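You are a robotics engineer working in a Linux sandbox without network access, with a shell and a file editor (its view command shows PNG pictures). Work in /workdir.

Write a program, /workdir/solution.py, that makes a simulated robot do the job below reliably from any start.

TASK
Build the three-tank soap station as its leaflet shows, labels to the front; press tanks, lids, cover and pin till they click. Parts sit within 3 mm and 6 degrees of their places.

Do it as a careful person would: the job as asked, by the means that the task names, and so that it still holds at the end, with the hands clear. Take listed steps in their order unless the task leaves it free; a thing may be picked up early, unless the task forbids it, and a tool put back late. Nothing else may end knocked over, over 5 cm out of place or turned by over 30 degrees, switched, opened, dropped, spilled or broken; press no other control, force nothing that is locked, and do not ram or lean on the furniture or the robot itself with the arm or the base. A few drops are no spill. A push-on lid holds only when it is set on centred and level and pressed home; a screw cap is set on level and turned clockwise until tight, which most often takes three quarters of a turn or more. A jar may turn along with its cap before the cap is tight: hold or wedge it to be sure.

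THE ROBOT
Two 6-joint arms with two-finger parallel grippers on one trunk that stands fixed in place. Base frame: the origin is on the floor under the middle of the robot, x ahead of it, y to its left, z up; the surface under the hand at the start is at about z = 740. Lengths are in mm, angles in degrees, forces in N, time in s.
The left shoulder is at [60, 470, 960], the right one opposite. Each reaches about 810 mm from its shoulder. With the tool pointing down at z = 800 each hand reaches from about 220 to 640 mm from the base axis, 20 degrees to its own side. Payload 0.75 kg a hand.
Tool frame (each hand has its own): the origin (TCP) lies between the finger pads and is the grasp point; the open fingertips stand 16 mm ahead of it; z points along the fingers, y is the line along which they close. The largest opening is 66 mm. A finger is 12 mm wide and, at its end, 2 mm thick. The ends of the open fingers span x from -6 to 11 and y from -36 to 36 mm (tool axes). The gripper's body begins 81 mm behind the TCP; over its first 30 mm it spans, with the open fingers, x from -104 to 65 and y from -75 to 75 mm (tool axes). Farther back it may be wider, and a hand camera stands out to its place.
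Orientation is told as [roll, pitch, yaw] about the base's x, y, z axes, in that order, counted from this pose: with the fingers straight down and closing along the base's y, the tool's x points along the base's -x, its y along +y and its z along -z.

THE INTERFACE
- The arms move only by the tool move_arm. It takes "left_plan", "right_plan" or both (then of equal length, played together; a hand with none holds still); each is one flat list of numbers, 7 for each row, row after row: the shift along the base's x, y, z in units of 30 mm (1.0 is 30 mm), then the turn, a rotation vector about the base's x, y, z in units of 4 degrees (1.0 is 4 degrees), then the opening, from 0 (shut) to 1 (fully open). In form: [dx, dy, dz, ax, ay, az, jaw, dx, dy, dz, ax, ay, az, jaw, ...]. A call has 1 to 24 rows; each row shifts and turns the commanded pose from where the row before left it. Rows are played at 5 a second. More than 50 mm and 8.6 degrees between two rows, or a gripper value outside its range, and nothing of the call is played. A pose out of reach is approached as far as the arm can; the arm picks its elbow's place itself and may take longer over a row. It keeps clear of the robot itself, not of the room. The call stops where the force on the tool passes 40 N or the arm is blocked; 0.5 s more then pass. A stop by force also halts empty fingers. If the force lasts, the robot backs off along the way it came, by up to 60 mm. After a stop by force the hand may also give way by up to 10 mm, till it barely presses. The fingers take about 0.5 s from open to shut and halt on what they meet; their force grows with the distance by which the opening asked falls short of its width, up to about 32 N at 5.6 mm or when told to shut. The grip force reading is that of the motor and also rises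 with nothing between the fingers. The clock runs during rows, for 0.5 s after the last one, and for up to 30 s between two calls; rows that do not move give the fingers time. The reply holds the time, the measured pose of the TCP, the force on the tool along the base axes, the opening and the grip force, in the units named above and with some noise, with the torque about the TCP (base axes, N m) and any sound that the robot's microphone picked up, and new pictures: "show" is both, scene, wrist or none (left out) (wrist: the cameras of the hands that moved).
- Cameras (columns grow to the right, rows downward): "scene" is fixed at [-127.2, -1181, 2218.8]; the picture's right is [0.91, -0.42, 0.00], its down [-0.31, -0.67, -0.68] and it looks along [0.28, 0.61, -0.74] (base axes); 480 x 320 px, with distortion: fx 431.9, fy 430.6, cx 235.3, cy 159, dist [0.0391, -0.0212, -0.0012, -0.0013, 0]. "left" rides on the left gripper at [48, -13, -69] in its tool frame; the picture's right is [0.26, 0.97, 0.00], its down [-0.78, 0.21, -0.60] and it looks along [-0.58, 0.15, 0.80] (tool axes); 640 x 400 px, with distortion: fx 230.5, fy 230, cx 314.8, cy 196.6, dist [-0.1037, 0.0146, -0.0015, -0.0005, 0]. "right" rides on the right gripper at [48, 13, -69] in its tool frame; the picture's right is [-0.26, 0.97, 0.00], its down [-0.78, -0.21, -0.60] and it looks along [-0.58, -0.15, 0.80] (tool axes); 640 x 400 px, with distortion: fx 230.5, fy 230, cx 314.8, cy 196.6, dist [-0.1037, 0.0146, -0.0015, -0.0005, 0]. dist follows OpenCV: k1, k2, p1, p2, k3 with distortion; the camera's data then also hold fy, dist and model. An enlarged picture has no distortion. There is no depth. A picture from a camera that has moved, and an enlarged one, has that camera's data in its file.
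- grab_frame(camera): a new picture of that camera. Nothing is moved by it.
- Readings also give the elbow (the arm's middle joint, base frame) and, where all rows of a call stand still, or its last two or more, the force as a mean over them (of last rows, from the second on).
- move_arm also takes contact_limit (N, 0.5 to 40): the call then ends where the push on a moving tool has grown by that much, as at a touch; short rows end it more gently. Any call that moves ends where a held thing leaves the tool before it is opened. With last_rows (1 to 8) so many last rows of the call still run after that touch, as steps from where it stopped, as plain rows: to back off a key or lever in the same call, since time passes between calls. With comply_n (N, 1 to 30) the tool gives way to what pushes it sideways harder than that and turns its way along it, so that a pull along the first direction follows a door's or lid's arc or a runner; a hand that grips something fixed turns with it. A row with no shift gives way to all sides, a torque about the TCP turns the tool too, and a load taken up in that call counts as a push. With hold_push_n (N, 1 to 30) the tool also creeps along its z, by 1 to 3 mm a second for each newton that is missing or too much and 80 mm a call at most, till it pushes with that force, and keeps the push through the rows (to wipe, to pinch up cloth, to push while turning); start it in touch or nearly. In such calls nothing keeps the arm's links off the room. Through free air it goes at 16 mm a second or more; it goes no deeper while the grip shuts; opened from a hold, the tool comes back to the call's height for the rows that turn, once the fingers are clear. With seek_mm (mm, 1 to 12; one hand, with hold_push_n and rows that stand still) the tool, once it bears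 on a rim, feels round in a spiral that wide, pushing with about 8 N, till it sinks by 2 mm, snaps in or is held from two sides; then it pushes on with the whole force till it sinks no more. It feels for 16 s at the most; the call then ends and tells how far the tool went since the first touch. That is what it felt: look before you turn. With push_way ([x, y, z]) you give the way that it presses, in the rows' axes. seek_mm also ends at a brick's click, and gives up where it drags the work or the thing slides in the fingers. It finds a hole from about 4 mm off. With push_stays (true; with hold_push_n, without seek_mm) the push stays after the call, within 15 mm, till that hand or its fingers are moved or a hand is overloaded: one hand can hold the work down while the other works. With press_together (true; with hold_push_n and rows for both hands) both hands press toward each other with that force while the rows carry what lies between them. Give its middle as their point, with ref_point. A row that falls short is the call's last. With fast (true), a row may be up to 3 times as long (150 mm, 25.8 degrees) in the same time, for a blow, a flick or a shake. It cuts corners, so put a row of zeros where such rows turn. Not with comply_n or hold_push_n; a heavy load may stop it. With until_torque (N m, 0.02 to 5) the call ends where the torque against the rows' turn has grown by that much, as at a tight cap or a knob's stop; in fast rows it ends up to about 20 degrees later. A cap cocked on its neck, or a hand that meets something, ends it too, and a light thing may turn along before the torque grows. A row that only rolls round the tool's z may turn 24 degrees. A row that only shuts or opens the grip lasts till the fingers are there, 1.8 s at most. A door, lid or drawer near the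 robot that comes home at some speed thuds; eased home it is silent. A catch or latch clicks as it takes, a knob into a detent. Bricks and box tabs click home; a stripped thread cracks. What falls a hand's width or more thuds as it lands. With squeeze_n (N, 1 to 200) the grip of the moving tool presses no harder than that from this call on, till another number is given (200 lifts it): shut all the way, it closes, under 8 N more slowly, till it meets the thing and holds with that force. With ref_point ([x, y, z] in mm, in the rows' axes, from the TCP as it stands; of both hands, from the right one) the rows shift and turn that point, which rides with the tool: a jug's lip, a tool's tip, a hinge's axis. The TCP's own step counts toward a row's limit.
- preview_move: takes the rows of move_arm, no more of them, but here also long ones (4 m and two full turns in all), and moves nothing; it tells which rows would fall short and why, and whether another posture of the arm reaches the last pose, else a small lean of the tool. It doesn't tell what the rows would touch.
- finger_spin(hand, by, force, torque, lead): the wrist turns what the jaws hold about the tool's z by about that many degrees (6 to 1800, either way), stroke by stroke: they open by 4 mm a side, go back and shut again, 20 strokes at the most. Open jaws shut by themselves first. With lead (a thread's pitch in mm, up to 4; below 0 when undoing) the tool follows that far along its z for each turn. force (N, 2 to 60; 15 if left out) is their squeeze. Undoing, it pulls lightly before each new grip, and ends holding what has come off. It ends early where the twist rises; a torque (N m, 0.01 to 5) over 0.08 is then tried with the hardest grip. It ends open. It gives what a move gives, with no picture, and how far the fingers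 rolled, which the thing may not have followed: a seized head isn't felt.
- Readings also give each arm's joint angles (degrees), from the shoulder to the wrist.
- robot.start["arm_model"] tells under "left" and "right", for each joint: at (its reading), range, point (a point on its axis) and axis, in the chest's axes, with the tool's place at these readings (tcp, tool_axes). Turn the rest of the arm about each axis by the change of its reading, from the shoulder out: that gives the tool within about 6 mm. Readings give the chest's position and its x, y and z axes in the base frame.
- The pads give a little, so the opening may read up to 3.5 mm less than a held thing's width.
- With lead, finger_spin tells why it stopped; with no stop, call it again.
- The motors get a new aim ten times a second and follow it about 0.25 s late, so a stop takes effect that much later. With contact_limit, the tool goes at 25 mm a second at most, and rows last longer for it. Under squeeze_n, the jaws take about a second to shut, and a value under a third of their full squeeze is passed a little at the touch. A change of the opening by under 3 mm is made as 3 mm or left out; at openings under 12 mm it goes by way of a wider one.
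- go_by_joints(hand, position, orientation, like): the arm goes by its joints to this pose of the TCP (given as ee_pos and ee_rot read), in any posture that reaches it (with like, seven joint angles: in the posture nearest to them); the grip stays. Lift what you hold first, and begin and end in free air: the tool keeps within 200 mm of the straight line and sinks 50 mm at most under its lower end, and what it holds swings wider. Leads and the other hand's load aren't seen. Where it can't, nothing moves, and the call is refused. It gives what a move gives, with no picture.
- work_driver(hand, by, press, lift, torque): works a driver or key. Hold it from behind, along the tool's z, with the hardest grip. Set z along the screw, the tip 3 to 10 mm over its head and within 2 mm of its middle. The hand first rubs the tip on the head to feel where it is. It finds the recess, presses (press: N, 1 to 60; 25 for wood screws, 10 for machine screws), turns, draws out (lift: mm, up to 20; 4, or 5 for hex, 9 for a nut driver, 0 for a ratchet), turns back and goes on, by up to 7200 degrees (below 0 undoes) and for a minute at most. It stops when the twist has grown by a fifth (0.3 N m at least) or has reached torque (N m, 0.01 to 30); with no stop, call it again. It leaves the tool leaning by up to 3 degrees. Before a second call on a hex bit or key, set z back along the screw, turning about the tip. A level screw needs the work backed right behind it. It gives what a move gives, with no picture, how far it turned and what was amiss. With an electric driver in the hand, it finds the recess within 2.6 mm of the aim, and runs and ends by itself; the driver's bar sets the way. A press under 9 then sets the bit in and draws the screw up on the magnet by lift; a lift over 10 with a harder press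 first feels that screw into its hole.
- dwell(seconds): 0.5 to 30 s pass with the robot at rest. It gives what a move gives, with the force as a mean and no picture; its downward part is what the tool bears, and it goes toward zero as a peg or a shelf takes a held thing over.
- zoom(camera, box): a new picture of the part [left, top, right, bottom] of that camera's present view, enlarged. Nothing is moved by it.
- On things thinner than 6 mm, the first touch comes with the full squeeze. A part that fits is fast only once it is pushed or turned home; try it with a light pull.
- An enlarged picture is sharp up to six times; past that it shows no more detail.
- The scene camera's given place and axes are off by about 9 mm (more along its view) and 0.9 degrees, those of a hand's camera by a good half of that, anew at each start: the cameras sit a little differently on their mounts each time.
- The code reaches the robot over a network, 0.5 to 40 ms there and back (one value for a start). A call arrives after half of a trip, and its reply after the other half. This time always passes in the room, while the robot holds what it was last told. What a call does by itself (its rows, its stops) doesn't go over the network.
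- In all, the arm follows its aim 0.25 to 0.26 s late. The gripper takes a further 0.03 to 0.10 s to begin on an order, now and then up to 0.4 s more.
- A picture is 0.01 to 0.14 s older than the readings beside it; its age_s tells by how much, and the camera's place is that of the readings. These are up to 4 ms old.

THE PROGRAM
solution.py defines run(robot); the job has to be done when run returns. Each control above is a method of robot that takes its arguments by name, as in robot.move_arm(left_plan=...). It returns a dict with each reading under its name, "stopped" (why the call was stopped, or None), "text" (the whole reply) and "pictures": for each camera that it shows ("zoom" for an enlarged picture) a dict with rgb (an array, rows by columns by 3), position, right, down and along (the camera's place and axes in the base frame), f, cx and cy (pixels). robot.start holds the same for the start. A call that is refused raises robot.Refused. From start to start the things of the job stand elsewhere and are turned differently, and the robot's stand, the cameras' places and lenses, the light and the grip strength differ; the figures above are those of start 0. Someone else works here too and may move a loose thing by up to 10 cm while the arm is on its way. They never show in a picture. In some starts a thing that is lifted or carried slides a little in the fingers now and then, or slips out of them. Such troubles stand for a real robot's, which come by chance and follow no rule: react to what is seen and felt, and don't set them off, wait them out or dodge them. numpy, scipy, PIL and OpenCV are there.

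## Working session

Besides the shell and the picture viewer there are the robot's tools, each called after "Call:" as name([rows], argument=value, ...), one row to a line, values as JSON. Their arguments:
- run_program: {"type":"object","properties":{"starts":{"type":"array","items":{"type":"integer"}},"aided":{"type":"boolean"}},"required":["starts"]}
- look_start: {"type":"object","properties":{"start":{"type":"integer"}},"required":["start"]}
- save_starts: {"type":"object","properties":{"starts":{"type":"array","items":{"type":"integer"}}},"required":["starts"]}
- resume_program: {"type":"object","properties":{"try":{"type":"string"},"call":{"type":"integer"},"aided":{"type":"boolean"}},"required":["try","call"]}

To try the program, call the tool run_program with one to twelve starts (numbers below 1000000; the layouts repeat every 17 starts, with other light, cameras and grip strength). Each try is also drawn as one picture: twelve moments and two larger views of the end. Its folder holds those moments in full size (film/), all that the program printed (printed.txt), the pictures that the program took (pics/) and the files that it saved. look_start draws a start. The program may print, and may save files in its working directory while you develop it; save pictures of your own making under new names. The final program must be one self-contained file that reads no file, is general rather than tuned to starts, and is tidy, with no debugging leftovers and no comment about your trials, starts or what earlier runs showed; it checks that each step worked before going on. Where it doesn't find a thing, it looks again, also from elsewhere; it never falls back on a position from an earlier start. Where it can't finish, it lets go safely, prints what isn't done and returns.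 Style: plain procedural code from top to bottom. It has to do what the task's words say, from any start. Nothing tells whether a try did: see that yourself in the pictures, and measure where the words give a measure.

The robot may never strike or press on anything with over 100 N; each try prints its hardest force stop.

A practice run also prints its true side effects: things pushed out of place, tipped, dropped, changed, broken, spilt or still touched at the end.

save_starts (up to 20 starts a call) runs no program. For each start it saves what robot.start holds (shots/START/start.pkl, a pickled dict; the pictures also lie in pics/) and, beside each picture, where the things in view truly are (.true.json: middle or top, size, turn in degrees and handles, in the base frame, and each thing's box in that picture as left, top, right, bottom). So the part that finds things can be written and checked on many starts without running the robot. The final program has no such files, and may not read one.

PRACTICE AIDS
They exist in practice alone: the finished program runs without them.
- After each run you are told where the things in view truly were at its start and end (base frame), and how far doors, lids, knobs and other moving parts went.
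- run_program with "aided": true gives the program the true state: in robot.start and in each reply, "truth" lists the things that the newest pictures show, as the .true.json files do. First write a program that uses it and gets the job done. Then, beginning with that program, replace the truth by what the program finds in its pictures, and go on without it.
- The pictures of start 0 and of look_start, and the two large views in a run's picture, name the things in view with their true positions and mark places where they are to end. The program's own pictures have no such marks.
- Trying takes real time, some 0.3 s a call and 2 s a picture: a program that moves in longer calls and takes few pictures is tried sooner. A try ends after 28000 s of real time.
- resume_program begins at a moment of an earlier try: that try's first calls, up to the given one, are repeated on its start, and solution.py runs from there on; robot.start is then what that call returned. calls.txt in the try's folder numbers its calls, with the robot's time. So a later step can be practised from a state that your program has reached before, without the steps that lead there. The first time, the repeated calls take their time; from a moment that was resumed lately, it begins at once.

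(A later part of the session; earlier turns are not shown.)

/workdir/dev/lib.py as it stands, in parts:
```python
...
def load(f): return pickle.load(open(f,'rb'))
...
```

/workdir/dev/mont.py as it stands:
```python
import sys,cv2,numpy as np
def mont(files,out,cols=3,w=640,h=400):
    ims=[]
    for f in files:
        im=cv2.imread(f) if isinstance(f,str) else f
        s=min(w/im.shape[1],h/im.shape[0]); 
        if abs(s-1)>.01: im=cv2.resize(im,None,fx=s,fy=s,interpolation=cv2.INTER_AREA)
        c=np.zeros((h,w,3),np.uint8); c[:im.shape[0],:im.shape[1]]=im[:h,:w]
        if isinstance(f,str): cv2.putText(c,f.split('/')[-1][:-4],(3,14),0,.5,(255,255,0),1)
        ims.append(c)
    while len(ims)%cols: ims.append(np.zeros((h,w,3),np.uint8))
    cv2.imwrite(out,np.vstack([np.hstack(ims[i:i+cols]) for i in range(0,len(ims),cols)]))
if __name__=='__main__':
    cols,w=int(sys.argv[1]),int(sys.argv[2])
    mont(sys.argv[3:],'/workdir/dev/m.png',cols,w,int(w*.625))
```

```bash
cd /workdir; ls; ls runs dev src; wc -l src/*.py dev/*.py
```

```text
dev
pics
runs
shots
solution.py
src
start0
dev:
ba_stand.py
cal1.py
finger.pkl
fit_finger.py
fit_finger0.py
fit_finger2.py
fit_stand.py
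lib.py
m.png
m1.png
mont.py
mos.png
mos.py
s_T.pkl
s_corr.pkl
scenes.png
truths.py
xlib.py

runs:
002_start1
003_start1
004_start1
005_start1
006_start2
007_start11
008_start7
009_start1
009_start11
009_start8

src:
10_geom.py
20_shapes.py
25_arm.py
30_vision.py
  164 src/10_geom.py
   48 src/20_shapes.py
   31 src/25_arm.py
  194 src/30_vision.py
   29 dev/ba_stand.py
   23 dev/cal1.py
   33 dev/fit_finger.py
   18 dev/fit_finger0.py
   20 dev/fit_finger2.py
   17 dev/fit_stand.py
   50 dev/lib.py
   15 dev/mont.py
   16 dev/mos.py
    9 dev/truths.py
   68 dev/xlib.py
  735 total
```

```bash
cd /workdir; cat src/10_geom.py src/20_shapes.py src/25_arm.py
```

```text
import itertools
from types import SimpleNamespace as Record

import cv2
import numpy as np
from scipy.optimize import least_squares
from scipy.spatial import ConvexHull
from scipy.spatial.transform import Rotation

# ----------------------------------------------------------------------------
# Rigid poses (4 x 4, mm) and small steps (3 shifts in mm, 3 turns in degrees)
# ----------------------------------------------------------------------------

DEG = np.pi / 180
EX, EY, EZ = np.eye(3)


def turn(axis, degrees):
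    return cv2.Rodrigues(np.asarray(axis, float) * (degrees * DEG))[0]


def rotvec(R):
    return Rotation.from_matrix(R).as_rotvec() / DEG


def pose(position=(0, 0, 0), R=None):
    T = np.eye(4)
    T[:3, 3] = position
    if R is not None:
        T[:3, :3] = R
    return T


def inv(T):
    return pose(-T[:3, :3].T @ T[:3, 3], T[:3, :3].T)


def apply(T, points):
    return np.asarray(points, float) @ T[:3, :3].T + T[:3, 3]


def unit(v):
    return v / np.maximum(np.linalg.norm(v, axis=-1, keepdims=True), 1e-9)


def shifted(T, shift):
    return pose(T[:3, 3] + shift, T[:3, :3])


def stepped(T, step):
    """T shifted, and turned about its own origin, in the axes of its parent frame."""
    return pose(T[:3, 3] + step[:3], turn(step[3:], 1) @ T[:3, :3])


def step_between(A, B):
    return np.r_[B[:3, 3] - A[:3, 3], rotvec(B[:3, :3] @ A[:3, :3].T)]


def gap(A, B):
    """Distance and angle between two poses."""
    step = step_between(A, B)
    return np.linalg.norm(step[:3]), np.linalg.norm(step[3:])


def tilt_of(T):
    return np.arccos(np.clip(T[2, 2], -1, 1)) / DEG


def information(*sigmas):
    return np.diag(1 / np.array(sigmas, float) ** 2)


# ----------------------------------------------------------------------------
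# Shapes: unions of convex solids, with lines drawn on their faces
# ----------------------------------------------------------------------------

def solid(points, bevel=0.0):
    points = np.array(points, float)
    hull = ConvexHull(points)
    rounded = np.round(hull.equations * [1e3, 1e3, 1e3, 20]) + 0.0
    _, first, face = np.unique(rounded, axis=0, return_index=True, return_inverse=True)
    face, planes, edges = face.ravel(), hull.equations[first], []
    for i, neighbours in enumerate(hull.neighbors):
        for k, j in enumerate(neighbours):
            n1, n2 = planes[face[i], :3], planes[face[j], :3]
            if i < j and n1 @ n2 < 0.9999:
                edges.append((*np.delete(hull.simplices[i], k), n1, n2))
    return Record(points=points, planes=planes, edges=edges, bevel=bevel)


def box(x0, x1, y0, y1, z0, z1, bevel=0.0):
    return solid(list(itertools.product((x0, x1), (y0, y1), (z0, z1))), bevel)


def circle(x, y, z, radius, n=20):
    a = np.arange(n) * 2 * np.pi / n
    return np.c_[x + radius * np.cos(a), y + radius * np.sin(a), np.full(n, float(z))]


def lathe(x, y, *profile):
    """A round solid from (radius, height) pairs."""
    return solid(np.vstack([circle(x, y, z, r) for r, z in profile]))


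def rectangle(x0, x1, y0, y1, z):
    return [(x0, y0, z), (x1, y0, z), (x1, y1, z), (x0, y1, z)]


def outline(points, normal=EZ):
    """A closed line on a face, such as the rim of a hole or of a label."""
    n = len(points)
    edges = [(i, (i + 1) % n, np.array(normal, float), np.array(normal, float)) for i in range(n)]
    return Record(points=np.array(points, float), planes=None, edges=edges, bevel=0.0)


def depth_outside(planes, points):
    """For each point and solid, a lower bound of the distance (below zero inside)."""
    flat = points @ planes.flat[:, :3].T + planes.flat[:, 3]
    return np.maximum.reduceat(flat, planes.starts, axis=-1)


def stack_planes(blocks):
    return Record(flat=np.vstack(blocks), starts=np.cumsum([0] + [len(b) for b in blocks[:-1]]))


def make_shape(parts, spacing):
    """Samples every edge of the parts that is not buried in, or flush with, another part."""
    solids = [p for p in parts if p.planes is not None]
    planes = stack_planes([p.planes for p in solids])
    corners, rows, offset = np.vstack([p.points for p in parts]), [], 0
    for part in parts:
        for a, b, n1, n2 in part.edges:
            n = max(1, round(np.linalg.norm(part.points[a] - part.points[b]) / spacing))
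            drawn = part.planes is None
            rows += [(a + offset, b + offset, (k + 0.5) / n, *n1, *n2, part.bevel, drawn)
                     for k in range(n)]
        offset += len(part.points)
    rows = np.array(rows)
    a, b = corners[rows[:, 0].astype(int)], corners[rows[:, 1].astype(int)]
    points, n1, n2, drawn = a + (b - a) * rows[:, 2:3], rows[:, 3:6], rows[:, 6:9], rows[:, 10] > 0
    along1, along2 = unit(n2 - n1 * np.sum(n1 * n2, 1)[:, None]), unit(n1 - n2 * np.sum(n1 * n2, 1)[:, None])

    def inside(p):
        return depth_outside(planes, p).min(1) < 0

    covered1, covered2 = inside(points + 0.1 * n1 - 0.2 * along1), inside(points + 0.1 * n2 - 0.2 * along2)
    beyond = inside(points + 0.1 * unit(n1 + n2))
    keep = drawn | ~((covered1 & covered2) | ((covered1 | covered2) & ~beyond))
    return Record(points=points[keep], tangent=unit(b - a)[keep], n1=n1[keep], n2=n2[keep],
                  bevel=rows[keep, 9], smooth=((np.sum(n1 * n2, 1) > 0.85) & ~drawn)[keep],
                  source=rows[keep, :3], corners=corners, solids=solids, planes=planes,
                  centre=(corners.min(0) + corners.max(0)) / 2,
                  radius=np.linalg.norm(np.ptp(corners, axis=0)) / 2)


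def ray_hits(shape, start, ends, far=1.0):
    """Which lines from one point toward the ends pass through the shape."""
    flat, starts = shape.planes.flat, shape.planes.starts
    slope = (ends - start) @ flat[:, :3].T
    slope[np.abs(slope) < 1e-9] = 1e-9
    t = -(flat[:, :3] @ start + flat[:, 3]) / slope
    enter = np.maximum.reduceat(np.where(slope < 0, t, 0.0), starts, axis=1)
    leave = np.minimum.reduceat(np.where(slope > 0, t, far), starts, axis=1)
    return (enter < leave).any(1)


# ----------------------------------------------------------------------------
# The kit. Each part's frame is as it sits in the stand: x to the back, z up
# ----------------------------------------------------------------------------

def stand_parts():
    parts = [box(-40, 40, -108, 108, 0, 10, 0.8), box(32, 40, -93, 93, 10, 20, 0.5),
             box(-32, 32, -94, 94, 62, 78), box(-18, -13, -94, 94, 78, 81.8), box(23, 28, -94, 94, 78, 81.8)]
    for side in (-1, 1):
        parts += [box(-21.5, 31.5, 94 * side, 108 * side, 10, 200, 0.3), outline(circle(5, 101 * side, 200, 4.45))]
    for y in (-60, 0, 60):
        parts += [outline(circle(5, y, 78, 10.4)), outline(rectangle(-28, -22, y - 15.6, y + 15.6, 78))]
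    for y in (-90, -30, 30, 90):
        section = ((-3.4, 78), (3.4, 78), (-3.4, 90), (3.4, 90), (0, 98))
        parts.append(solid([(x, y + dy, z) for x in (-10, 20) for dy, z in section]))
    return parts


def finger_parts(side):
    """One finger with its tip's inner face at y = 0, in the tool's frame."""
    def inner(z):
        return 0.1 * (16 - z)

    wedge = [(x, y, 16) for x in (-2, 8.1) for y in (0, 1.65)] + [(-14, 25.5, -37.5)]
    wedge += [(x, y, z) for x, z in ((18.7, -37.5), (18.7, -55), (-27.3, -55)) for y in (inner(z), 25.5)]
    knuckle = [(x, y, z) for x, z, _ in circle(18.3, -49.4, 0, 9.1, 16) for y in (inner(z), 25.5)]
    window = [(x, inner(z), z) for x, z in ((1.85, -1.2), (10.2, -43.4), (-15.4, -49.1))]
    mirror = np.array([1, side, 1])
    return [solid(wedge * mirror), solid(knuckle * mirror), box(-15, 19.4, 7.3 * side, 25.5 * side, -81, -55),
            outline(window * mirror, (0, -side, 0))]


def moved_parts(parts, shift):
    return [outline(p.points + shift, p.edges[0][2]) if p.planes is None else solid(p.points + shift, p.bevel)
            for p in parts]


def fingers_shape(width):
    return make_shape([p for side in (-1, 1) for p in moved_parts(finger_parts(side), side * width / 2 * EY)], 1.5)


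STAND = make_shape(stand_parts(), 3)
FINGERS = {side: make_shape(finger_parts(side), 20) for side in (-1, 1)}


def finger_blockers(T, width):
    return [(FINGERS[side], T @ pose(side * width / 2 * EY)) for side in (-1, 1)]


# ----------------------------------------------------------------------------
# Arm kinematics. Joints are counted for both arms as for the right one
# ----------------------------------------------------------------------------

UPPER_ARM, FOREARM, HAND = np.array([60.0, 0, 300]), 300.0, 199.7
JOINT_AXES = (EZ, EY, EY, EZ, EY, EZ)
JOINT_LINKS = (0 * EZ, UPPER_ARM, FOREARM * EZ, 0 * EZ, 0 * EZ, HAND * EZ)
JOINT_LIMITS = np.array([[-175, 175], [-104, 70], [2, 178], [-175, 175], [-105, 126], [-175, 175]], float)


def read_joints(reply, hand):
    mirror = -1 if hand == "left" else 1
    return np.delete(reply[hand + "_joint angles"], 2) * np.array([mirror, 1, 1, mirror, 1, mirror])


def read_pose(reply, hand):
    R = Rotation.from_euler("xyz", reply[hand + "_ee_rot"], degrees=True).as_matrix()
    return pose(reply[hand + "_ee_pos"], R @ np.diag([-1.0, 1, -1]))


def forward(shoulder, joints):
    """The tool's pose, and each joint's place and axis."""
    R, p, places, axes = np.eye(3), shoulder, [], []
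    for angle, axis, link in zip(joints, JOINT_AXES, JOINT_LINKS):
        places.append(p)
        axes.append(R @ axis)
        R = R @ turn(axis, angle)
        p = p + R @ link
    return pose(p, R), np.array(places), np.array(axes)
```

```bash
cd /workdir; cat src/30_vision.py dev/lib.py dev/xlib.py dev/cal1.py
```

```text
# ----------------------------------------------------------------------------
# Pictures, and fitting a shape's edges to them
# ----------------------------------------------------------------------------

def make_view(picture):
    """A pinhole view of a picture; T is the camera's pose as the robot reads it."""
    rgb, f = np.asarray(picture["rgb"]), picture["f"]
    K = np.array([[f, 0, picture["cx"]], [0, picture.get("fy", f), picture["cy"]], [0, 0, 1.0]])
    if picture.get("dist") is not None:
        maps = cv2.initUndistortRectifyMap(K, np.array(picture["dist"], float), None, K,
                                           rgb.shape[1::-1], cv2.CV_32FC1)
        rgb = cv2.remap(rgb, *maps, cv2.INTER_CUBIC, borderMode=cv2.BORDER_REPLICATE)
    u, _, vt = np.linalg.svd(np.array([picture["right"], picture["down"], picture["along"]]).T)
    return Record(rgb=rgb, K=K, T=pose(picture["position"], u @ vt), size=np.array(rgb.shape[1::-1]), cache={})


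def project(view, points):
    p = (points - view.T[:3, 3]) @ view.T[:3, :3]
    return p[..., :2] / np.maximum(p[..., 2:], 1.0) * view.K[[0, 1], [0, 1]] + view.K[:2, 2], p[..., 2]


def rays(view, pixels):
    flat = (np.asarray(pixels, float) - view.K[:2, 2]) / view.K[[0, 1], [0, 1]]
    return np.concatenate([flat, np.ones_like(flat[..., :1])], -1) @ view.T[:3, :3].T


def in_picture(view, pixels, depth, margin=4):
    return (depth > 15) & np.all((pixels > margin) & (pixels < view.size - 1 - margin), -1)


def gradients(image, blur):
    image = cv2.GaussianBlur(image.astype(np.float32), (0, 0), blur)
    return [cv2.Sobel(image, cv2.CV_32F, *d, scale=1 / 8).reshape(*image.shape[:2], -1) for d in ((1, 0), (0, 1))]


def brightness_gradients(view):
    if "light" not in view.cache:
        view.cache["light"] = gradients(100 * np.log(view.rgb + np.float32(40)), 1.0)
    return view.cache["light"]


def visible_edges(shape, T, view, others=()):
    """The shape's edge samples that the view shows: where, which way, and whether on its outline."""
    eye = apply(inv(T), view.T[:3, 3])
    sight = unit(eye - shape.points)
    front1, front2 = np.sum(shape.n1 * sight, 1) > 0, np.sum(shape.n2 * sight, 1) > 0
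    rim = front1 != front2
    index = np.flatnonzero((rim | (front1 & ~shape.smooth)) & in_picture(view, *project(view, apply(T, shape.points))))
    sight, rim, points, tangent = sight[index], rim[index], shape.points[index], shape.tangent[index]
    n1, n2, bevel = shape.n1[index], shape.n2[index], shape.bevel[index, None]
    across = np.cross(tangent, sight)
    lengthwise = np.linalg.norm(across, axis=1) < 0.15
    across = unit(across) * np.where(np.sum(across * (n1 + n2), 1) < 0, -1, 1)[:, None]
    hidden = lengthwise | ray_hits(shape, eye, points + 0.5 * sight + 0.15 * unit(n1 + n2))
    outer = rim & ~ray_hits(shape, eye, points + 0.7 * across, far=9.0)
    points = points + bevel * (np.where(rim[:, None], across, unit(n1 + n2)) - n1 - n2)
    world = apply(T, points)
    for other, other_pose in others:
        back = inv(other_pose)
        hidden |= ray_hits(other, apply(back, view.T[:3, 3]), apply(back, world + 1.5 * sight @ T[:3, :3].T))
    keep = ~hidden
    world, across = world[keep], across[keep] @ T[:3, :3].T
    pixels, depth = project(view, world)
    way = unit(project(view, world + 0.1 * tangent[keep] @ T[:3, :3].T)[0] - pixels)
    normal = np.c_[-way[:, 1], way[:, 0]]
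    normal *= np.where(np.sum(normal * (project(view, world + 0.1 * across)[0] - pixels), 1) < 0, -1, 1)[:, None]
    return Record(index=index[keep], points=points[keep], pixels=pixels, depth=depth, normal=normal,
                  outer=outer[keep], view=view)


def sample_gradient(grads, edges, reach):
    """The gradient across and along each edge, on a line of pixels across it."""
    n, offsets = edges.normal[:, None], np.arange(-reach, reach + 1)[None, :, None]
    way = np.stack([-n[..., 1], n[..., 0]], -1)
    total = 0
    for side in (-1.5, 0, 1.5):
        at = (edges.pixels[:, None] + offsets * n + side * way).astype(np.float32)
        total = total + np.array([cv2.remap(g, at, None, cv2.INTER_LINEAR).reshape(*at.shape[:2], -1) for g in grads]) / 3
    return total[0] * n[..., :1] + total[1] * n[..., 1:], total[0] * way[..., :1] + total[1] * way[..., 1:]


def edge_candidates(edges, reach, colour, count=4):
    """The best few picture edges near each sample: offsets (px) and merits (0 to 1)."""
    across, along = sample_gradient(brightness_gradients(edges.view), edges, reach)
    strength = np.linalg.norm(across, axis=-1)
    merit = np.maximum(strength - 1.5 * np.linalg.norm(along, axis=-1) - 0.4, 0)
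    merit = merit / (merit + 1.5)
    if colour:
        fall = -sample_gradient(colour_gradients(edges.view, colour), edges, reach)[0][..., 0]
        fall = np.maximum(fall, 0)
        merit = np.where(edges.outer[:, None], merit * (0.15 + fall / (fall + 0.04)), merit * 0.5)
    left, middle, right = strength[:, :-2], strength[:, 1:-1], strength[:, 2:]
    merit = np.where((middle > left) & (middle >= right), merit[:, 1:-1], 0)
    offset = np.arange(1 - reach, reach) + np.clip(0.5 * (left - right) / np.minimum(left - 2 * middle + right, -1e-6), -.5, .5)
    best = np.argsort(-merit, axis=1)[:, :count]
    return np.take_along_axis(offset, best, 1), np.take_along_axis(merit, best, 1)


def pixel_slopes(edges, world, origin):
    """How each sample moves across its edge (px) with a step of the pose."""
    view = edges.view
    p = (world - view.T[:3, 3]) @ view.T[:3, :3]
    n = edges.normal * view.K[[0, 1], [0, 1]] / p[:, 2:]
    g = np.c_[n, -np.sum(n * p[:, :2], 1) / p[:, 2]] @ view.T[:3, :3].T
    return np.c_[g, np.cross(world - origin, g) * DEG]


def match_edges(edges, world, sigma):
    """Each sample's likeliest picture edge: its offset from the sample and a robust weight."""
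    moved = np.sum((project(edges.view, world)[0] - edges.pixels) * edges.normal, 1)
    miss = edges.offsets - moved[:, None]
    weight = edges.merits / (1 + (miss / sigma) ** 2) ** 2
    best = np.argmax(weight, 1)[:, None]
    return np.take_along_axis(miss, best, 1)[:, 0], np.take_along_axis(weight, best, 1)[:, 0]


def fit_pose(shape, T, views, prior, colour=None, others=(), reaches=(12, 6, 4), anchor=None):
    """Refines a pose on the views' edges, held toward the anchor by the prior's information."""
    anchor = T if anchor is None else anchor
    result = Record(T=T, info=np.zeros((6, 6)), score=0.0, count=0)
    for reach in reaches:
        sets = [e for e in (visible_edges(shape, T, v, others) for v in views) if len(e.index) > 3]
        count = sum(len(e.index) for e in sets)
        if count < 12:
            return result
        for edges in sets:
            edges.offsets, edges.merits = edge_candidates(edges, reach + 1, colour)
        for sigma in np.array([0.6, 0.45, 0.3, 0.25]) * reach:
            H, g, total = np.zeros((6, 6)), np.zeros(6), 0.0
            for edges in sets:
                world = apply(T, edges.points)
                miss, weight = match_edges(edges, world, sigma)
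                J = pixel_slopes(edges, world, T[:3, 3])
                share = weight * min(1.0, 60 / len(weight)) / max(0.5, sigma / 3) ** 2
                H, g, total = H + J.T @ (J * share[:, None]), g + J.T @ (share * miss), total + weight.sum()
            T = stepped(T, np.linalg.solve(H + prior, g + prior @ step_between(T, anchor)))
    return Record(T=T, info=H, score=total / count, count=count)


def edge_maps(view, spread, colour=None):
    """For 16 directions, how near each pixel is to an edge (or to the colour's outline) facing that way."""
    key = ("maps", spread, colour)
    if key not in view.cache:
        gx, gy = colour_gradients(view, colour) if colour else brightness_gradients(view)
        gx, gy, maps = gx.mean(-1), gy.mean(-1), []
        disc = cv2.getStructuringElement(cv2.MORPH_ELLIPSE, (2 * spread + 1,) * 2)
        for a in np.arange(16 if colour else 8) * np.pi / 8:
            c, s = np.float32(np.cos(a)), np.float32(np.sin(a))
            across, along = cv2.blur(gx * c + gy * s, (3, 3)), cv2.blur(np.abs(gy * c - gx * s), (3, 3))
            merit = np.maximum((-30 * across - 30 * along if colour else np.abs(across) - 1.5 * along) - 0.3, 0)
            maps.append(cv2.GaussianBlur(cv2.dilate(merit / (merit + 1.5), disc), (0, 0), 0.7 * spread))
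        view.cache[key] = np.array(maps if colour else maps * 2)
    return view.cache[key]


def score_steps(edges, T, steps, spread, colour=None, most=250):
    """How well the edges would lie on the picture after each of many steps of the pose."""
    use = np.flatnonzero(edges.outer) if colour else np.arange(len(edges.index))
    if len(use) < 8:
        return np.zeros(len(steps))
    use = use[::len(use) // most + 1]
    turns = Rotation.from_rotvec(steps[:, 3:] * DEG).as_matrix()
    world = (edges.points[use] @ T[:3, :3].T) @ turns.transpose(0, 2, 1) + (T[:3, 3] + steps[:, :3])[:, None]
    pixels, depth = project(edges.view, world)
    seen = in_picture(edges.view, pixels, depth)
    x, y = np.moveaxis(np.where(seen[..., None], pixels + 0.5, 0).astype(int), -1, 0)
    direction = np.round(np.arctan2(edges.normal[use, 1], edges.normal[use, 0]) * 8 / np.pi).astype(int) % 16
    return np.where(seen, edge_maps(edges.view, spread, colour)[direction, y, x], 0.15).mean(1)


def search_pose(shape, T, view, sigmas, colour=None, others=(), tries=3, spreads=(6, 4, 2), samples=1500):
    """A few likely poses round T, by random steps that narrow on the best."""
    rng, found = np.random.default_rng(1), []
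    edges, sigmas = visible_edges(shape, T, view, others), np.array(sigmas, float)
    steps = rng.normal(size=(samples, 6)) * sigmas
    scores = score_steps(edges, T, steps, spreads[0], colour)
    corners = shape.corners[::len(shape.corners) // 12 + 1]
    for i in np.argsort(-scores)[:150]:
        guess = stepped(T, steps[i])
        pixels = project(view, apply(guess, corners))[0]
        if all(np.median(np.linalg.norm(pixels - p, axis=1)) > 1.5 * spreads[0] for _, p in found):
            found.append((guess, pixels))
            if len(found) == tries:
                break
    poses = []
    for guess, _ in found:
        for k, spread in enumerate(spreads):
            steps = rng.normal(size=(samples // 3, 6)) * sigmas * 0.4 / 2 ** k * rng.random((samples // 3, 1))
            scores = score_steps(visible_edges(shape, guess, view, others), guess, steps, spread, colour)
            guess = stepped(guess, steps[np.argsort(-scores)[:4]].mean(0))
        poses.append(guess)
    return poses
import glob,pickle,sys,os,json,time
for _f in sorted(glob.glob('/workdir/src/*.py')): exec(compile(open(_f).read(),_f,'exec'),globals())
sys.path.insert(0,'/workdir/dev')
from mont import mont
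np.set_printoptions(precision=2,suppress=True,linewidth=170)
def load(f): return pickle.load(open(f,'rb'))
def draw(view,items,scale=1,others=(),gamma=1):
    im=cv2.resize(view.rgb[:,:,::-1],None,fx=scale,fy=scale,interpolation=cv2.INTER_CUBIC).copy()
    if gamma!=1: im=(255*(im/255.)**gamma).astype(np.uint8)
    for shape,T in items:
        e=visible_edges(shape,T,view,others)
        for p,o in zip(e.pixels,e.outer):
            cv2.circle(im,tuple(np.round(((p+.5)*scale-.5)*16).astype(int)),16,(255,0,255) if o else (255,255,0),-1,cv2.LINE_AA,4)
    return im
def fit_model(fn,P,free,obs,spacing=2,reaches=(12,8,5,4,3),colour=None,prior=None,verbose=True):
    """obs: list of dict(T=pose, views=[...], others=[], prior=6x6, colour); refines P[free] and the poses."""
    P=dict(P); P0=dict(P)
    for o in obs: o.setdefault('T0',o['T'])
    for reach in reaches:
        shape=make_shape(fn(Record(**P)),spacing)
        D=[]
        for k in free:
            Q=dict(P); Q[k]+=.01
            c=(np.vstack([p.points for p in fn(Record(**Q))])-shape.corners)/.01
            s=shape.source; D.append(c[s[:,0].astype(int)]*(1-s[:,2:])+c[s[:,1].astype(int)]*s[:,2:])
        D=np.array(D).reshape(len(free),len(shape.points),3); dp=np.zeros(len(free)); n=len(free)
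        sets=[]
        for i,o in enumerate(obs):
            for v in o['views']:
                off=getattr(v,'off',np.eye(4))
                e=visible_edges(shape,o['T']@off,v,o.get('others',()))
                if len(e.index)>3:
                    e.offsets,e.merits=edge_candidates(e,reach+1,o.get('colour',colour)); sets.append((i,e,off))
        for sigma in np.array([.6,.45,.3,.25,.25])*reach:
            N=n+6*len(obs); H=np.zeros((N,N)); g=np.zeros(N); tot=np.zeros((len(obs),2))
            for i,e,off in sets:
                T=obs[i]['T']; w=apply(T@off,e.points+np.einsum('k,kni->ni',dp,D[:,e.index]))
                miss,wt=match_edges(e,w,sigma); Jp=pixel_slopes(e,w,T[:3,3])
                J=np.c_[np.einsum('kni,ni->nk',D[:,e.index],Jp[:,:3]@(T@off)[:3,:3]),Jp]; ix=np.r_[np.arange(n),n+6*i+np.arange(6)]
                H[np.ix_(ix,ix)]+=J.T@(J*wt[:,None]); g[ix]+=J.T@(wt*miss); tot[i]+=wt.sum(),len(wt)
            for i,o in enumerate(obs):
                pr=o.get('prior',information(10,10,10,5,5,5)); ix=n+6*i+np.arange(6)
                H[np.ix_(ix,ix)]+=pr; g[ix]+=pr@step_between(o['T'],o['T0'])
            H[np.arange(n),np.arange(n)]+=.5; g[:n]+=.5*(np.array([P0[k]-P[k] for k in free])-dp)
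            x=np.linalg.solve(H,g); dp+=x[:n]
            for i,o in enumerate(obs): o['T']=stepped(o['T'],x[n+6*i:][:6])
        for k,d in zip(free,dp): P[k]+=d
    sd=np.sqrt(np.diag(np.linalg.inv(H)))
    if verbose: print(', '.join('%s=%.2f%s'%(k,P[k],'?' if s>.3 else '') for k,s in zip(free,sd))); print('scores',tot[:,0]/np.maximum(tot[:,1],1))
    return P,make_shape(fn(Record(**P)),spacing)
import numpy as np, cv2, pickle
from scipy.spatial.transform import Rotation as Rot
R0=np.diag([-1.,1,-1])
def rpy2R(r): return Rot.from_euler('xyz',r,degrees=True).as_matrix()@R0
def R2rpy(R): return Rot.from_matrix(R@R0).as_euler('xyz',degrees=True)
class S: pass
st=S()
def init(robot):
    st.robot=robot; st.last=robot.start; st.cmd={}
    for h in('left','right'):
        st.cmd[h]=[np.array(robot.start[h+'_ee_pos']),rpy2R(robot.start[h+'_ee_rot']),1.0]
def pose(h): return np.array(st.last[h+'_ee_pos']),rpy2R(st.last[h+'_ee_rot'])
def move(h,p=None,R=None,jaw=None,step=40,ang=8,**kw):
    p0,Ra,j0=st.cmd[h]
    p=p0 if p is None else np.array(p,float); R=Ra if R is None else R; jaw=j0 if jaw is None else jaw
    rv=np.degrees(Rot.from_matrix(R@Ra.T).as_rotvec())
    n=int(max(1,np.ceil(np.linalg.norm(p-p0)/step),np.ceil(np.linalg.norm(rv)/ang)))
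    row=list((p-p0)/n/30)+list(rv/n/4)+[jaw]
    while n>0:
        k=min(n,24); n-=k
        st.last=st.robot.move_arm(**{h+'_plan':[float(x) for x in row]*k},**kw)
    st.cmd[h]=[p,R,jaw]
    return st.last
def save(name,pic): cv2.imwrite(name+'.png',pic['rgb'][:,:,::-1]); pickle.dump(pic,open(name+'.pkl','wb'))
def proj(p,X):
    v=np.array([p['right'],p['down'],p['along']])@(np.array(X,float)-p['position'])
    x,y=v[:2]/v[2]; r2=x*x+y*y; k=p.get('dist',[0]*5)
    f=1+k[0]*r2+k[1]*r2*r2
    return np.array([p['f']*x*f+p['cx'],p.get('fy',p['f'])*y*f+p['cy']])
def zoomat(h,X,w,name):
    p=st.robot.grab_frame(camera=h)['pictures'][h]
    u=proj(p,X); box=[u[0]-w/2,u[1]-w*.3125,u[0]+w/2,u[1]+w*.3125]
    z=st.robot.zoom(camera=h,box=[int(b) for b in box])['pictures']['zoom']; save(name,z); return z
def camtool(h):
    p=st.robot.start['pictures'][h]; t=np.array(st.robot.start[h+'_ee_pos']); R=rpy2R(st.robot.start[h+'_ee_rot'])
    return R.T@(p['position']-t), R.T@np.array([p['right'],p['down'],p['along']]).T
def view(h,X,rpy,d,w,name,v=85,via=None):
    c,Rc=camtool(h); R=rpy2R(rpy)
    ray=np.array([0,(v-196)/220.,1]); ray/=np.linalg.norm(ray)
    t=np.array(X)-R@(Rc@ray*d+c)
    print(name,t.round())
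    if via:
        p=st.cmd[h][0].copy(); p[2]=max(p[2],via); move(h,p); move(h,[t[0],t[1],max(via,t[2])],R)
    r=move(h,t,R); 
    if r['stopped']: print(r['stopped'])
    r=st.robot.dwell(seconds=0.5)
    p=st.robot.grab_frame(camera=h)['pictures'][h]; p['q']=r[h+'_joint angles']; p['ee']=(r[h+'_ee_pos'],r[h+'_ee_rot']); p['hand']=h; save(name+'_w',p)
    out=[]
    for i,ww in enumerate(w):
        XX=X
        if not np.isscalar(ww): XX,ww=ww
        u=proj(p,XX); box=[u[0]-ww/2,u[1]-ww*.3125,u[0]+ww/2,u[1]+ww*.3125]
        z=st.robot.zoom(camera=h,box=[int(np.clip(b,0,m)) for b,m in zip(box,[640,400,640,400])])['pictures']['zoom']; save(name+'_%d'%i,z)
    return p
def mosaic(h,name,box=(100,0,540,230),w=120):
    pics=[]
    for x in range(box[0],box[2]-w//2,w-14):
        for y in range(box[1],box[3]-int(w*.3),int(w*.625)-10):
            pics.append(st.robot.zoom(camera=h,box=[x,y,x+w,y+int(w*.625)])['pictures']['zoom'])
    pickle.dump(pics,open(name+'_mos.pkl','wb'))
SH={'left':np.array([60,470,960.]),'right':np.array([60,-470,960.])}
def reach(h,p,R): return np.linalg.norm(np.array(p)-R[:,2]*199.7-SH[h])
def viewpose(h,X,rpy,d,v=85):
    c,Rc=np.array([48,13 if h=='right' else -13,-69.]),None
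    s=1 if h=='right' else -1
    Rc=np.array([[-.26*s,.97,0],[-.78,-.21*s,-.6],[-.58,-.15*s,.8]]).T
    R=rpy2R(rpy); ray=np.array([0,(v-196)/220.,1]); ray/=np.linalg.norm(ray)
    t=np.array(X)-R@(Rc@ray*d+c); return t,R
exec(open('/workdir/dev/lib.py').read())
SH={'left':np.array([60,470,960.]),'right':np.array([60,-470,960.])}
S,start,data=load(sys.argv[1]+'/cal.pkl'); TS=pose(S-[0,0,100]); FS=fingers_shape(66); out=[]; mount={}
for h in SH:
    vs=[]
    for d in [d for d in data if d['h']==h][:8]:
        v=make_view(d['pics'][0]); v.T=inv(read_pose(d['r'],h))@v.T; vs.append(v)
    fs=[fit_pose(FS,T,vs,information(5,5,5,.3,.3,.3),anchor=np.eye(4)) for T in search_pose(FS,np.eye(4),vs[0],(5,5,5,0,0,0))]
    f=max(fs,key=lambda f:f.score); mount[h]=f.T; print(h,step_between(np.eye(4),f.T),f.score)
t0=time.time(); ims=[]
for d in data:
    h=d['h']; Tr=read_pose(d['r'],h); q=read_joints(d['r'],h); vs=[make_view(p) for p in d['pics']]
    for v in vs: v.T=inv(mount[h])@inv(Tr)@v.T
    T0=inv(Tr)@TS; oth=finger_blockers(np.eye(4),66)
    # search about the tool
    gs=search_pose(STAND,T0,vs[0],(14,14,14,2.5,2.5,2.5),others=oth,samples=3000,tries=4)
    fs=[fit_pose(STAND,T,vs[:1],information(30,30,30,5,5,5),others=oth,reaches=(6,4)) for T in gs]
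    f=max(fs,key=lambda f:f.score); f=fit_pose(STAND,f.T,vs,information(30,30,30,5,5,5),others=oth,reaches=(8,5,4))
    Tt=TS@inv(f.T)
    print(h[0],'q',q.round(0),'fk %.1f %.1f'%gap(forward(SH[h],q)[0],Tr),'track',step_between(pose(d['t'],d['R']),Tr).round(1),'true',step_between(Tr,Tt).round(1),'%.2f'%f.score)
    out.append(dict(h=h,q=q,Tr=Tr,Tt=Tt,f=f,cmd=pose(d['t'],d['R']),r=d['r'])); ims.append(draw(vs[1],[(STAND,f.T)],others=oth))
print(time.time()-t0)
pickle.dump((TS,mount,out),open(sys.argv[1]+'/calfit.pkl','wb')); mont(ims[::4],'dev/m.png',4,480,300)
```

```bash
cd /workdir; cat solution.py | tail -50; ls runs/009_start1 runs/009_start11 runs/009_start8; cat dev/mont.py dev/truths.py; python3 - <<'E'
import pickle
s=pickle.load(open('shots/0/start.pkl','rb'))
print(s.keys()); print(s['text'][:3000]); print(s['arm_model']['left'])
E
```

```text
    r=st.robot.dwell(seconds=0.5)
    p=st.robot.grab_frame(camera=h)['pictures'][h]; p['q']=r[h+'_joint angles']; p['ee']=(r[h+'_ee_pos'],r[h+'_ee_rot']); p['hand']=h; save(name+'_w',p)
    out=[]
    for i,ww in enumerate(w):
        XX=X
        if not np.isscalar(ww): XX,ww=ww
        u=proj(p,XX); box=[u[0]-ww/2,u[1]-ww*.3125,u[0]+ww/2,u[1]+ww*.3125]
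        z=st.robot.zoom(camera=h,box=[int(np.clip(b,0,m)) for b,m in zip(box,[640,400,640,400])])['pictures']['zoom']; save(name+'_%d'%i,z)
    return p
def mosaic(h,name,box=(100,0,540,230),w=120):
    pics=[]
    for x in range(box[0],box[2]-w//2,w-14):
        for y in range(box[1],box[3]-int(w*.3),int(w*.625)-10):
            pics.append(st.robot.zoom(camera=h,box=[x,y,x+w,y+int(w*.625)])['pictures']['zoom'])
    pickle.dump(pics,open(name+'_mos.pkl','wb'))
SH={'left':np.array([60,470,960.]),'right':np.array([60,-470,960.])}
def reach(h,p,R): return np.linalg.norm(np.array(p)-R[:,2]*199.7-SH[h])
def viewpose(h,X,rpy,d,v=85):
    c,Rc=np.array([48,13 if h=='right' else -13,-69.]),None
    s=1 if h=='right' else -1
    Rc=np.array([[-.26*s,.97,0],[-.78,-.21*s,-.6],[-.58,-.15*s,.8]]).T
    R=rpy2R(rpy); ray=np.array([0,(v-196)/220.,1]); ray/=np.linalg.norm(ray)
    t=np.array(X)-R@(Rc@ray*d+c); return t,R
def run(robot):
    init(robot); rng=np.random.default_rng(3); data=[]
    S=np.array([t['centre'] for t in robot.start['truth'] if t['name']=='tank stand'][0])
    move('right',[300,-450,1080]); move('left',[300,450,1080])
    for h,sg in(('right',-1),('left',1)):
        k=0
        while k<26:
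            rpy=[rng.uniform(-45,45),rng.uniform(-80,10),rng.uniform(-80,80)]
            if rng.random()<.3: rpy=R2rpy(rpy2R(rpy)@np.diag([-1,-1,1]))
            X=S+[0,rng.uniform(-40,40),rng.uniform(-40,20)]
            t,R=viewpose(h,X,rpy,rng.uniform(200,380),rng.uniform(90,150))
            w=t-R[:,2]*200
            if reach(h,t,R)>585 or reach(h,t,R)<300 or R[2,2]>0.05: continue
            if not(t[2]>1020 or (t[0]<S[0]-130 and t[2]>920)) or w[0]<130 or (t[2]<1060 and R[2,2]>-.3 and t[0]>S[0]-130): continue
            if w[1]*sg<-150: continue
            k+=1
            p=st.cmd[h][0].copy()
            if p[2]<1020 or t[2]<1020:
                p[2]=max(p[2],1050); move(h,p); move(h,[t[0],t[1],max(1050,t[2])],R)
            r=move(h,t,R); r0=r
            r=robot.dwell(seconds=0.5)
            pic=robot.grab_frame(camera=h)['pictures'][h]
            u=proj(pic,S); box=np.clip([u[0]-150,u[1]-94,u[0]+150,u[1]+94],0,[640,400,640,400])
            z=robot.zoom(camera=h,box=[int(b) for b in box])['pictures']['zoom']
            data.append(dict(h=h,t=t,R=R,r={a:b for a,b in r.items() if a not in('pictures','text')},r0={a:b for a,b in r0.items() if a not in('pictures',)},pics=[pic,z]))
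        move(h,[st.cmd[h][0][0],st.cmd[h][0][1],1080]); move(h,[300,450*sg,1080],rpy2R([0,0,0]))
    pickle.dump((S,robot.start,data),open('cal.pkl','wb'))
runs/009_start1:
cal.pkl
calfit.pkl
calls.txt
film
film.png
pics
printed.txt
solution.py

runs/009_start11:
calls.txt
film
film.png
pics
printed.txt
solution.py

runs/009_start8:
calls.txt
film
film.png
pics
printed.txt
solution.py
import sys,cv2,numpy as np
def mont(files,out,cols=3,w=640,h=400):
    ims=[]
    for f in files:
        im=cv2.imread(f) if isinstance(f,str) else f
        s=min(w/im.shape[1],h/im.shape[0]); 
        if abs(s-1)>.01: im=cv2.resize(im,None,fx=s,fy=s,interpolation=cv2.INTER_AREA)
        c=np.zeros((h,w,3),np.uint8); c[:im.shape[0],:im.shape[1]]=im[:h,:w]
        if isinstance(f,str): cv2.putText(c,f.split('/')[-1][:-4],(3,14),0,.5,(255,255,0),1)
        ims.append(c)
    while len(ims)%cols: ims.append(np.zeros((h,w,3),np.uint8))
    cv2.imwrite(out,np.vstack([np.hstack(ims[i:i+cols]) for i in range(0,len(ims),cols)]))
if __name__=='__main__':
    cols,w=int(sys.argv[1]),int(sys.argv[2])
    mont(sys.argv[3:],'/workdir/dev/m.png',cols,w,int(w*.625))
import json,glob
for s in range(17):
    th={}
    for c in ['scene','left','right']:
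        for t in json.load(open(f'shots/{s}/pics/000_{c}.true.json'))['things']:
            th[(t['name'],tuple(t['centre']))]=t
    print('--- start',s, len(th))
    for k in sorted(th):
        t=th[k]; print('  %-18s %-24s yaw %5.0f tilt %3d %s'%(t['name'],t['centre'],t['yaw'],t['tilt'],t['foot_top_z']), {a:b for a,b in t.items() if a not in('name','centre','yaw','tilt','foot_top_z','box','size')} or '')
dict_keys(['stopped', 'text', 'time_s', 'left_ee_pos', 'left_ee_rot', 'left_contact_force', 'left_moment', 'left_width', 'left_gripper_force', 'left_joint angles', 'left_elbow', 'right_ee_pos', 'right_ee_rot', 'right_contact_force', 'right_moment', 'right_width', 'right_gripper_force', 'right_joint angles', 'right_elbow', 'chest position', 'chest axes', 'pictures', 'arm_model'])
time_s: 0.0
left_ee_pos: [303.0, 184.3, 1096.3]
left_ee_rot: [0.5, 0.4, -0.1]
left_contact_force: [0.3, 0.5, 0.2]
left_moment: [0.03, 0.05, -0.01]
left_width: 66.0
left_gripper_force: 0.0
left_joint angles: [49.6, 4.0, 0.0, 78.2, 0.0, 98.5, 49.5]
left_elbow: [112.2, 409.0, 1255.1]
right_ee_pos: [325.5, -139.8, 1022.7]
right_ee_rot: [-0.5, 0.5, 0.1]
right_contact_force: [0.2, -1.2, 1.0]
right_moment: [-0.01, -0.01, -0.01]
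right_width: 66.0
right_gripper_force: 0.1
right_joint angles: [51.2, 13.2, 0.0, 79.8, 0.1, 87.7, 51.0]
right_elbow: [139.0, -371.0, 1238.0]
chest position: [-0.0, -0.2, 960.1]
chest axes: [[1.0, 0.0, 0.0], [0.0, 1.0, 0.0], [0.0, 0.0, 1.0]]
{'at': [49.64, 3.99, 0.0, 78.16, 0.0, 98.52, 49.52], 'range': [[-175.0, 175.0], [-104.0, 70.0], [0.0, 0.0], [2.0, 178.0], [-175.0, 175.0], [-105.0, 126.0], [-175.0, 175.0]], 'point': [[60.0, 470.0, -48.0], [60.0, 470.0, 0.0], [60.0, 470.0, 0.0], [112.0, 408.8, 295.1], [240.3, 257.8, 322.4], [304.4, 182.3, 336.0], [303.6, 183.3, 231.3]], 'axis': [[0.0, 0.0, -1.0], [0.762, 0.6475, 0.0], [0.0, 0.0, 0.0], [0.762, 0.6475, 0.0], [-0.6415, 0.7549, -0.1364], [0.762, 0.6475, -0.0001], [0.0077, -0.009, 0.9999]], 'slides': [False, False, False, False, False, False, False], 'tcp': [303.0, 184.1, 136.3], 'tool_axes': [[-1.0, 0.0013, 0.007], [0.0014, 1.0, 0.009], [-0.0069, 0.009, -0.9999]]}
```

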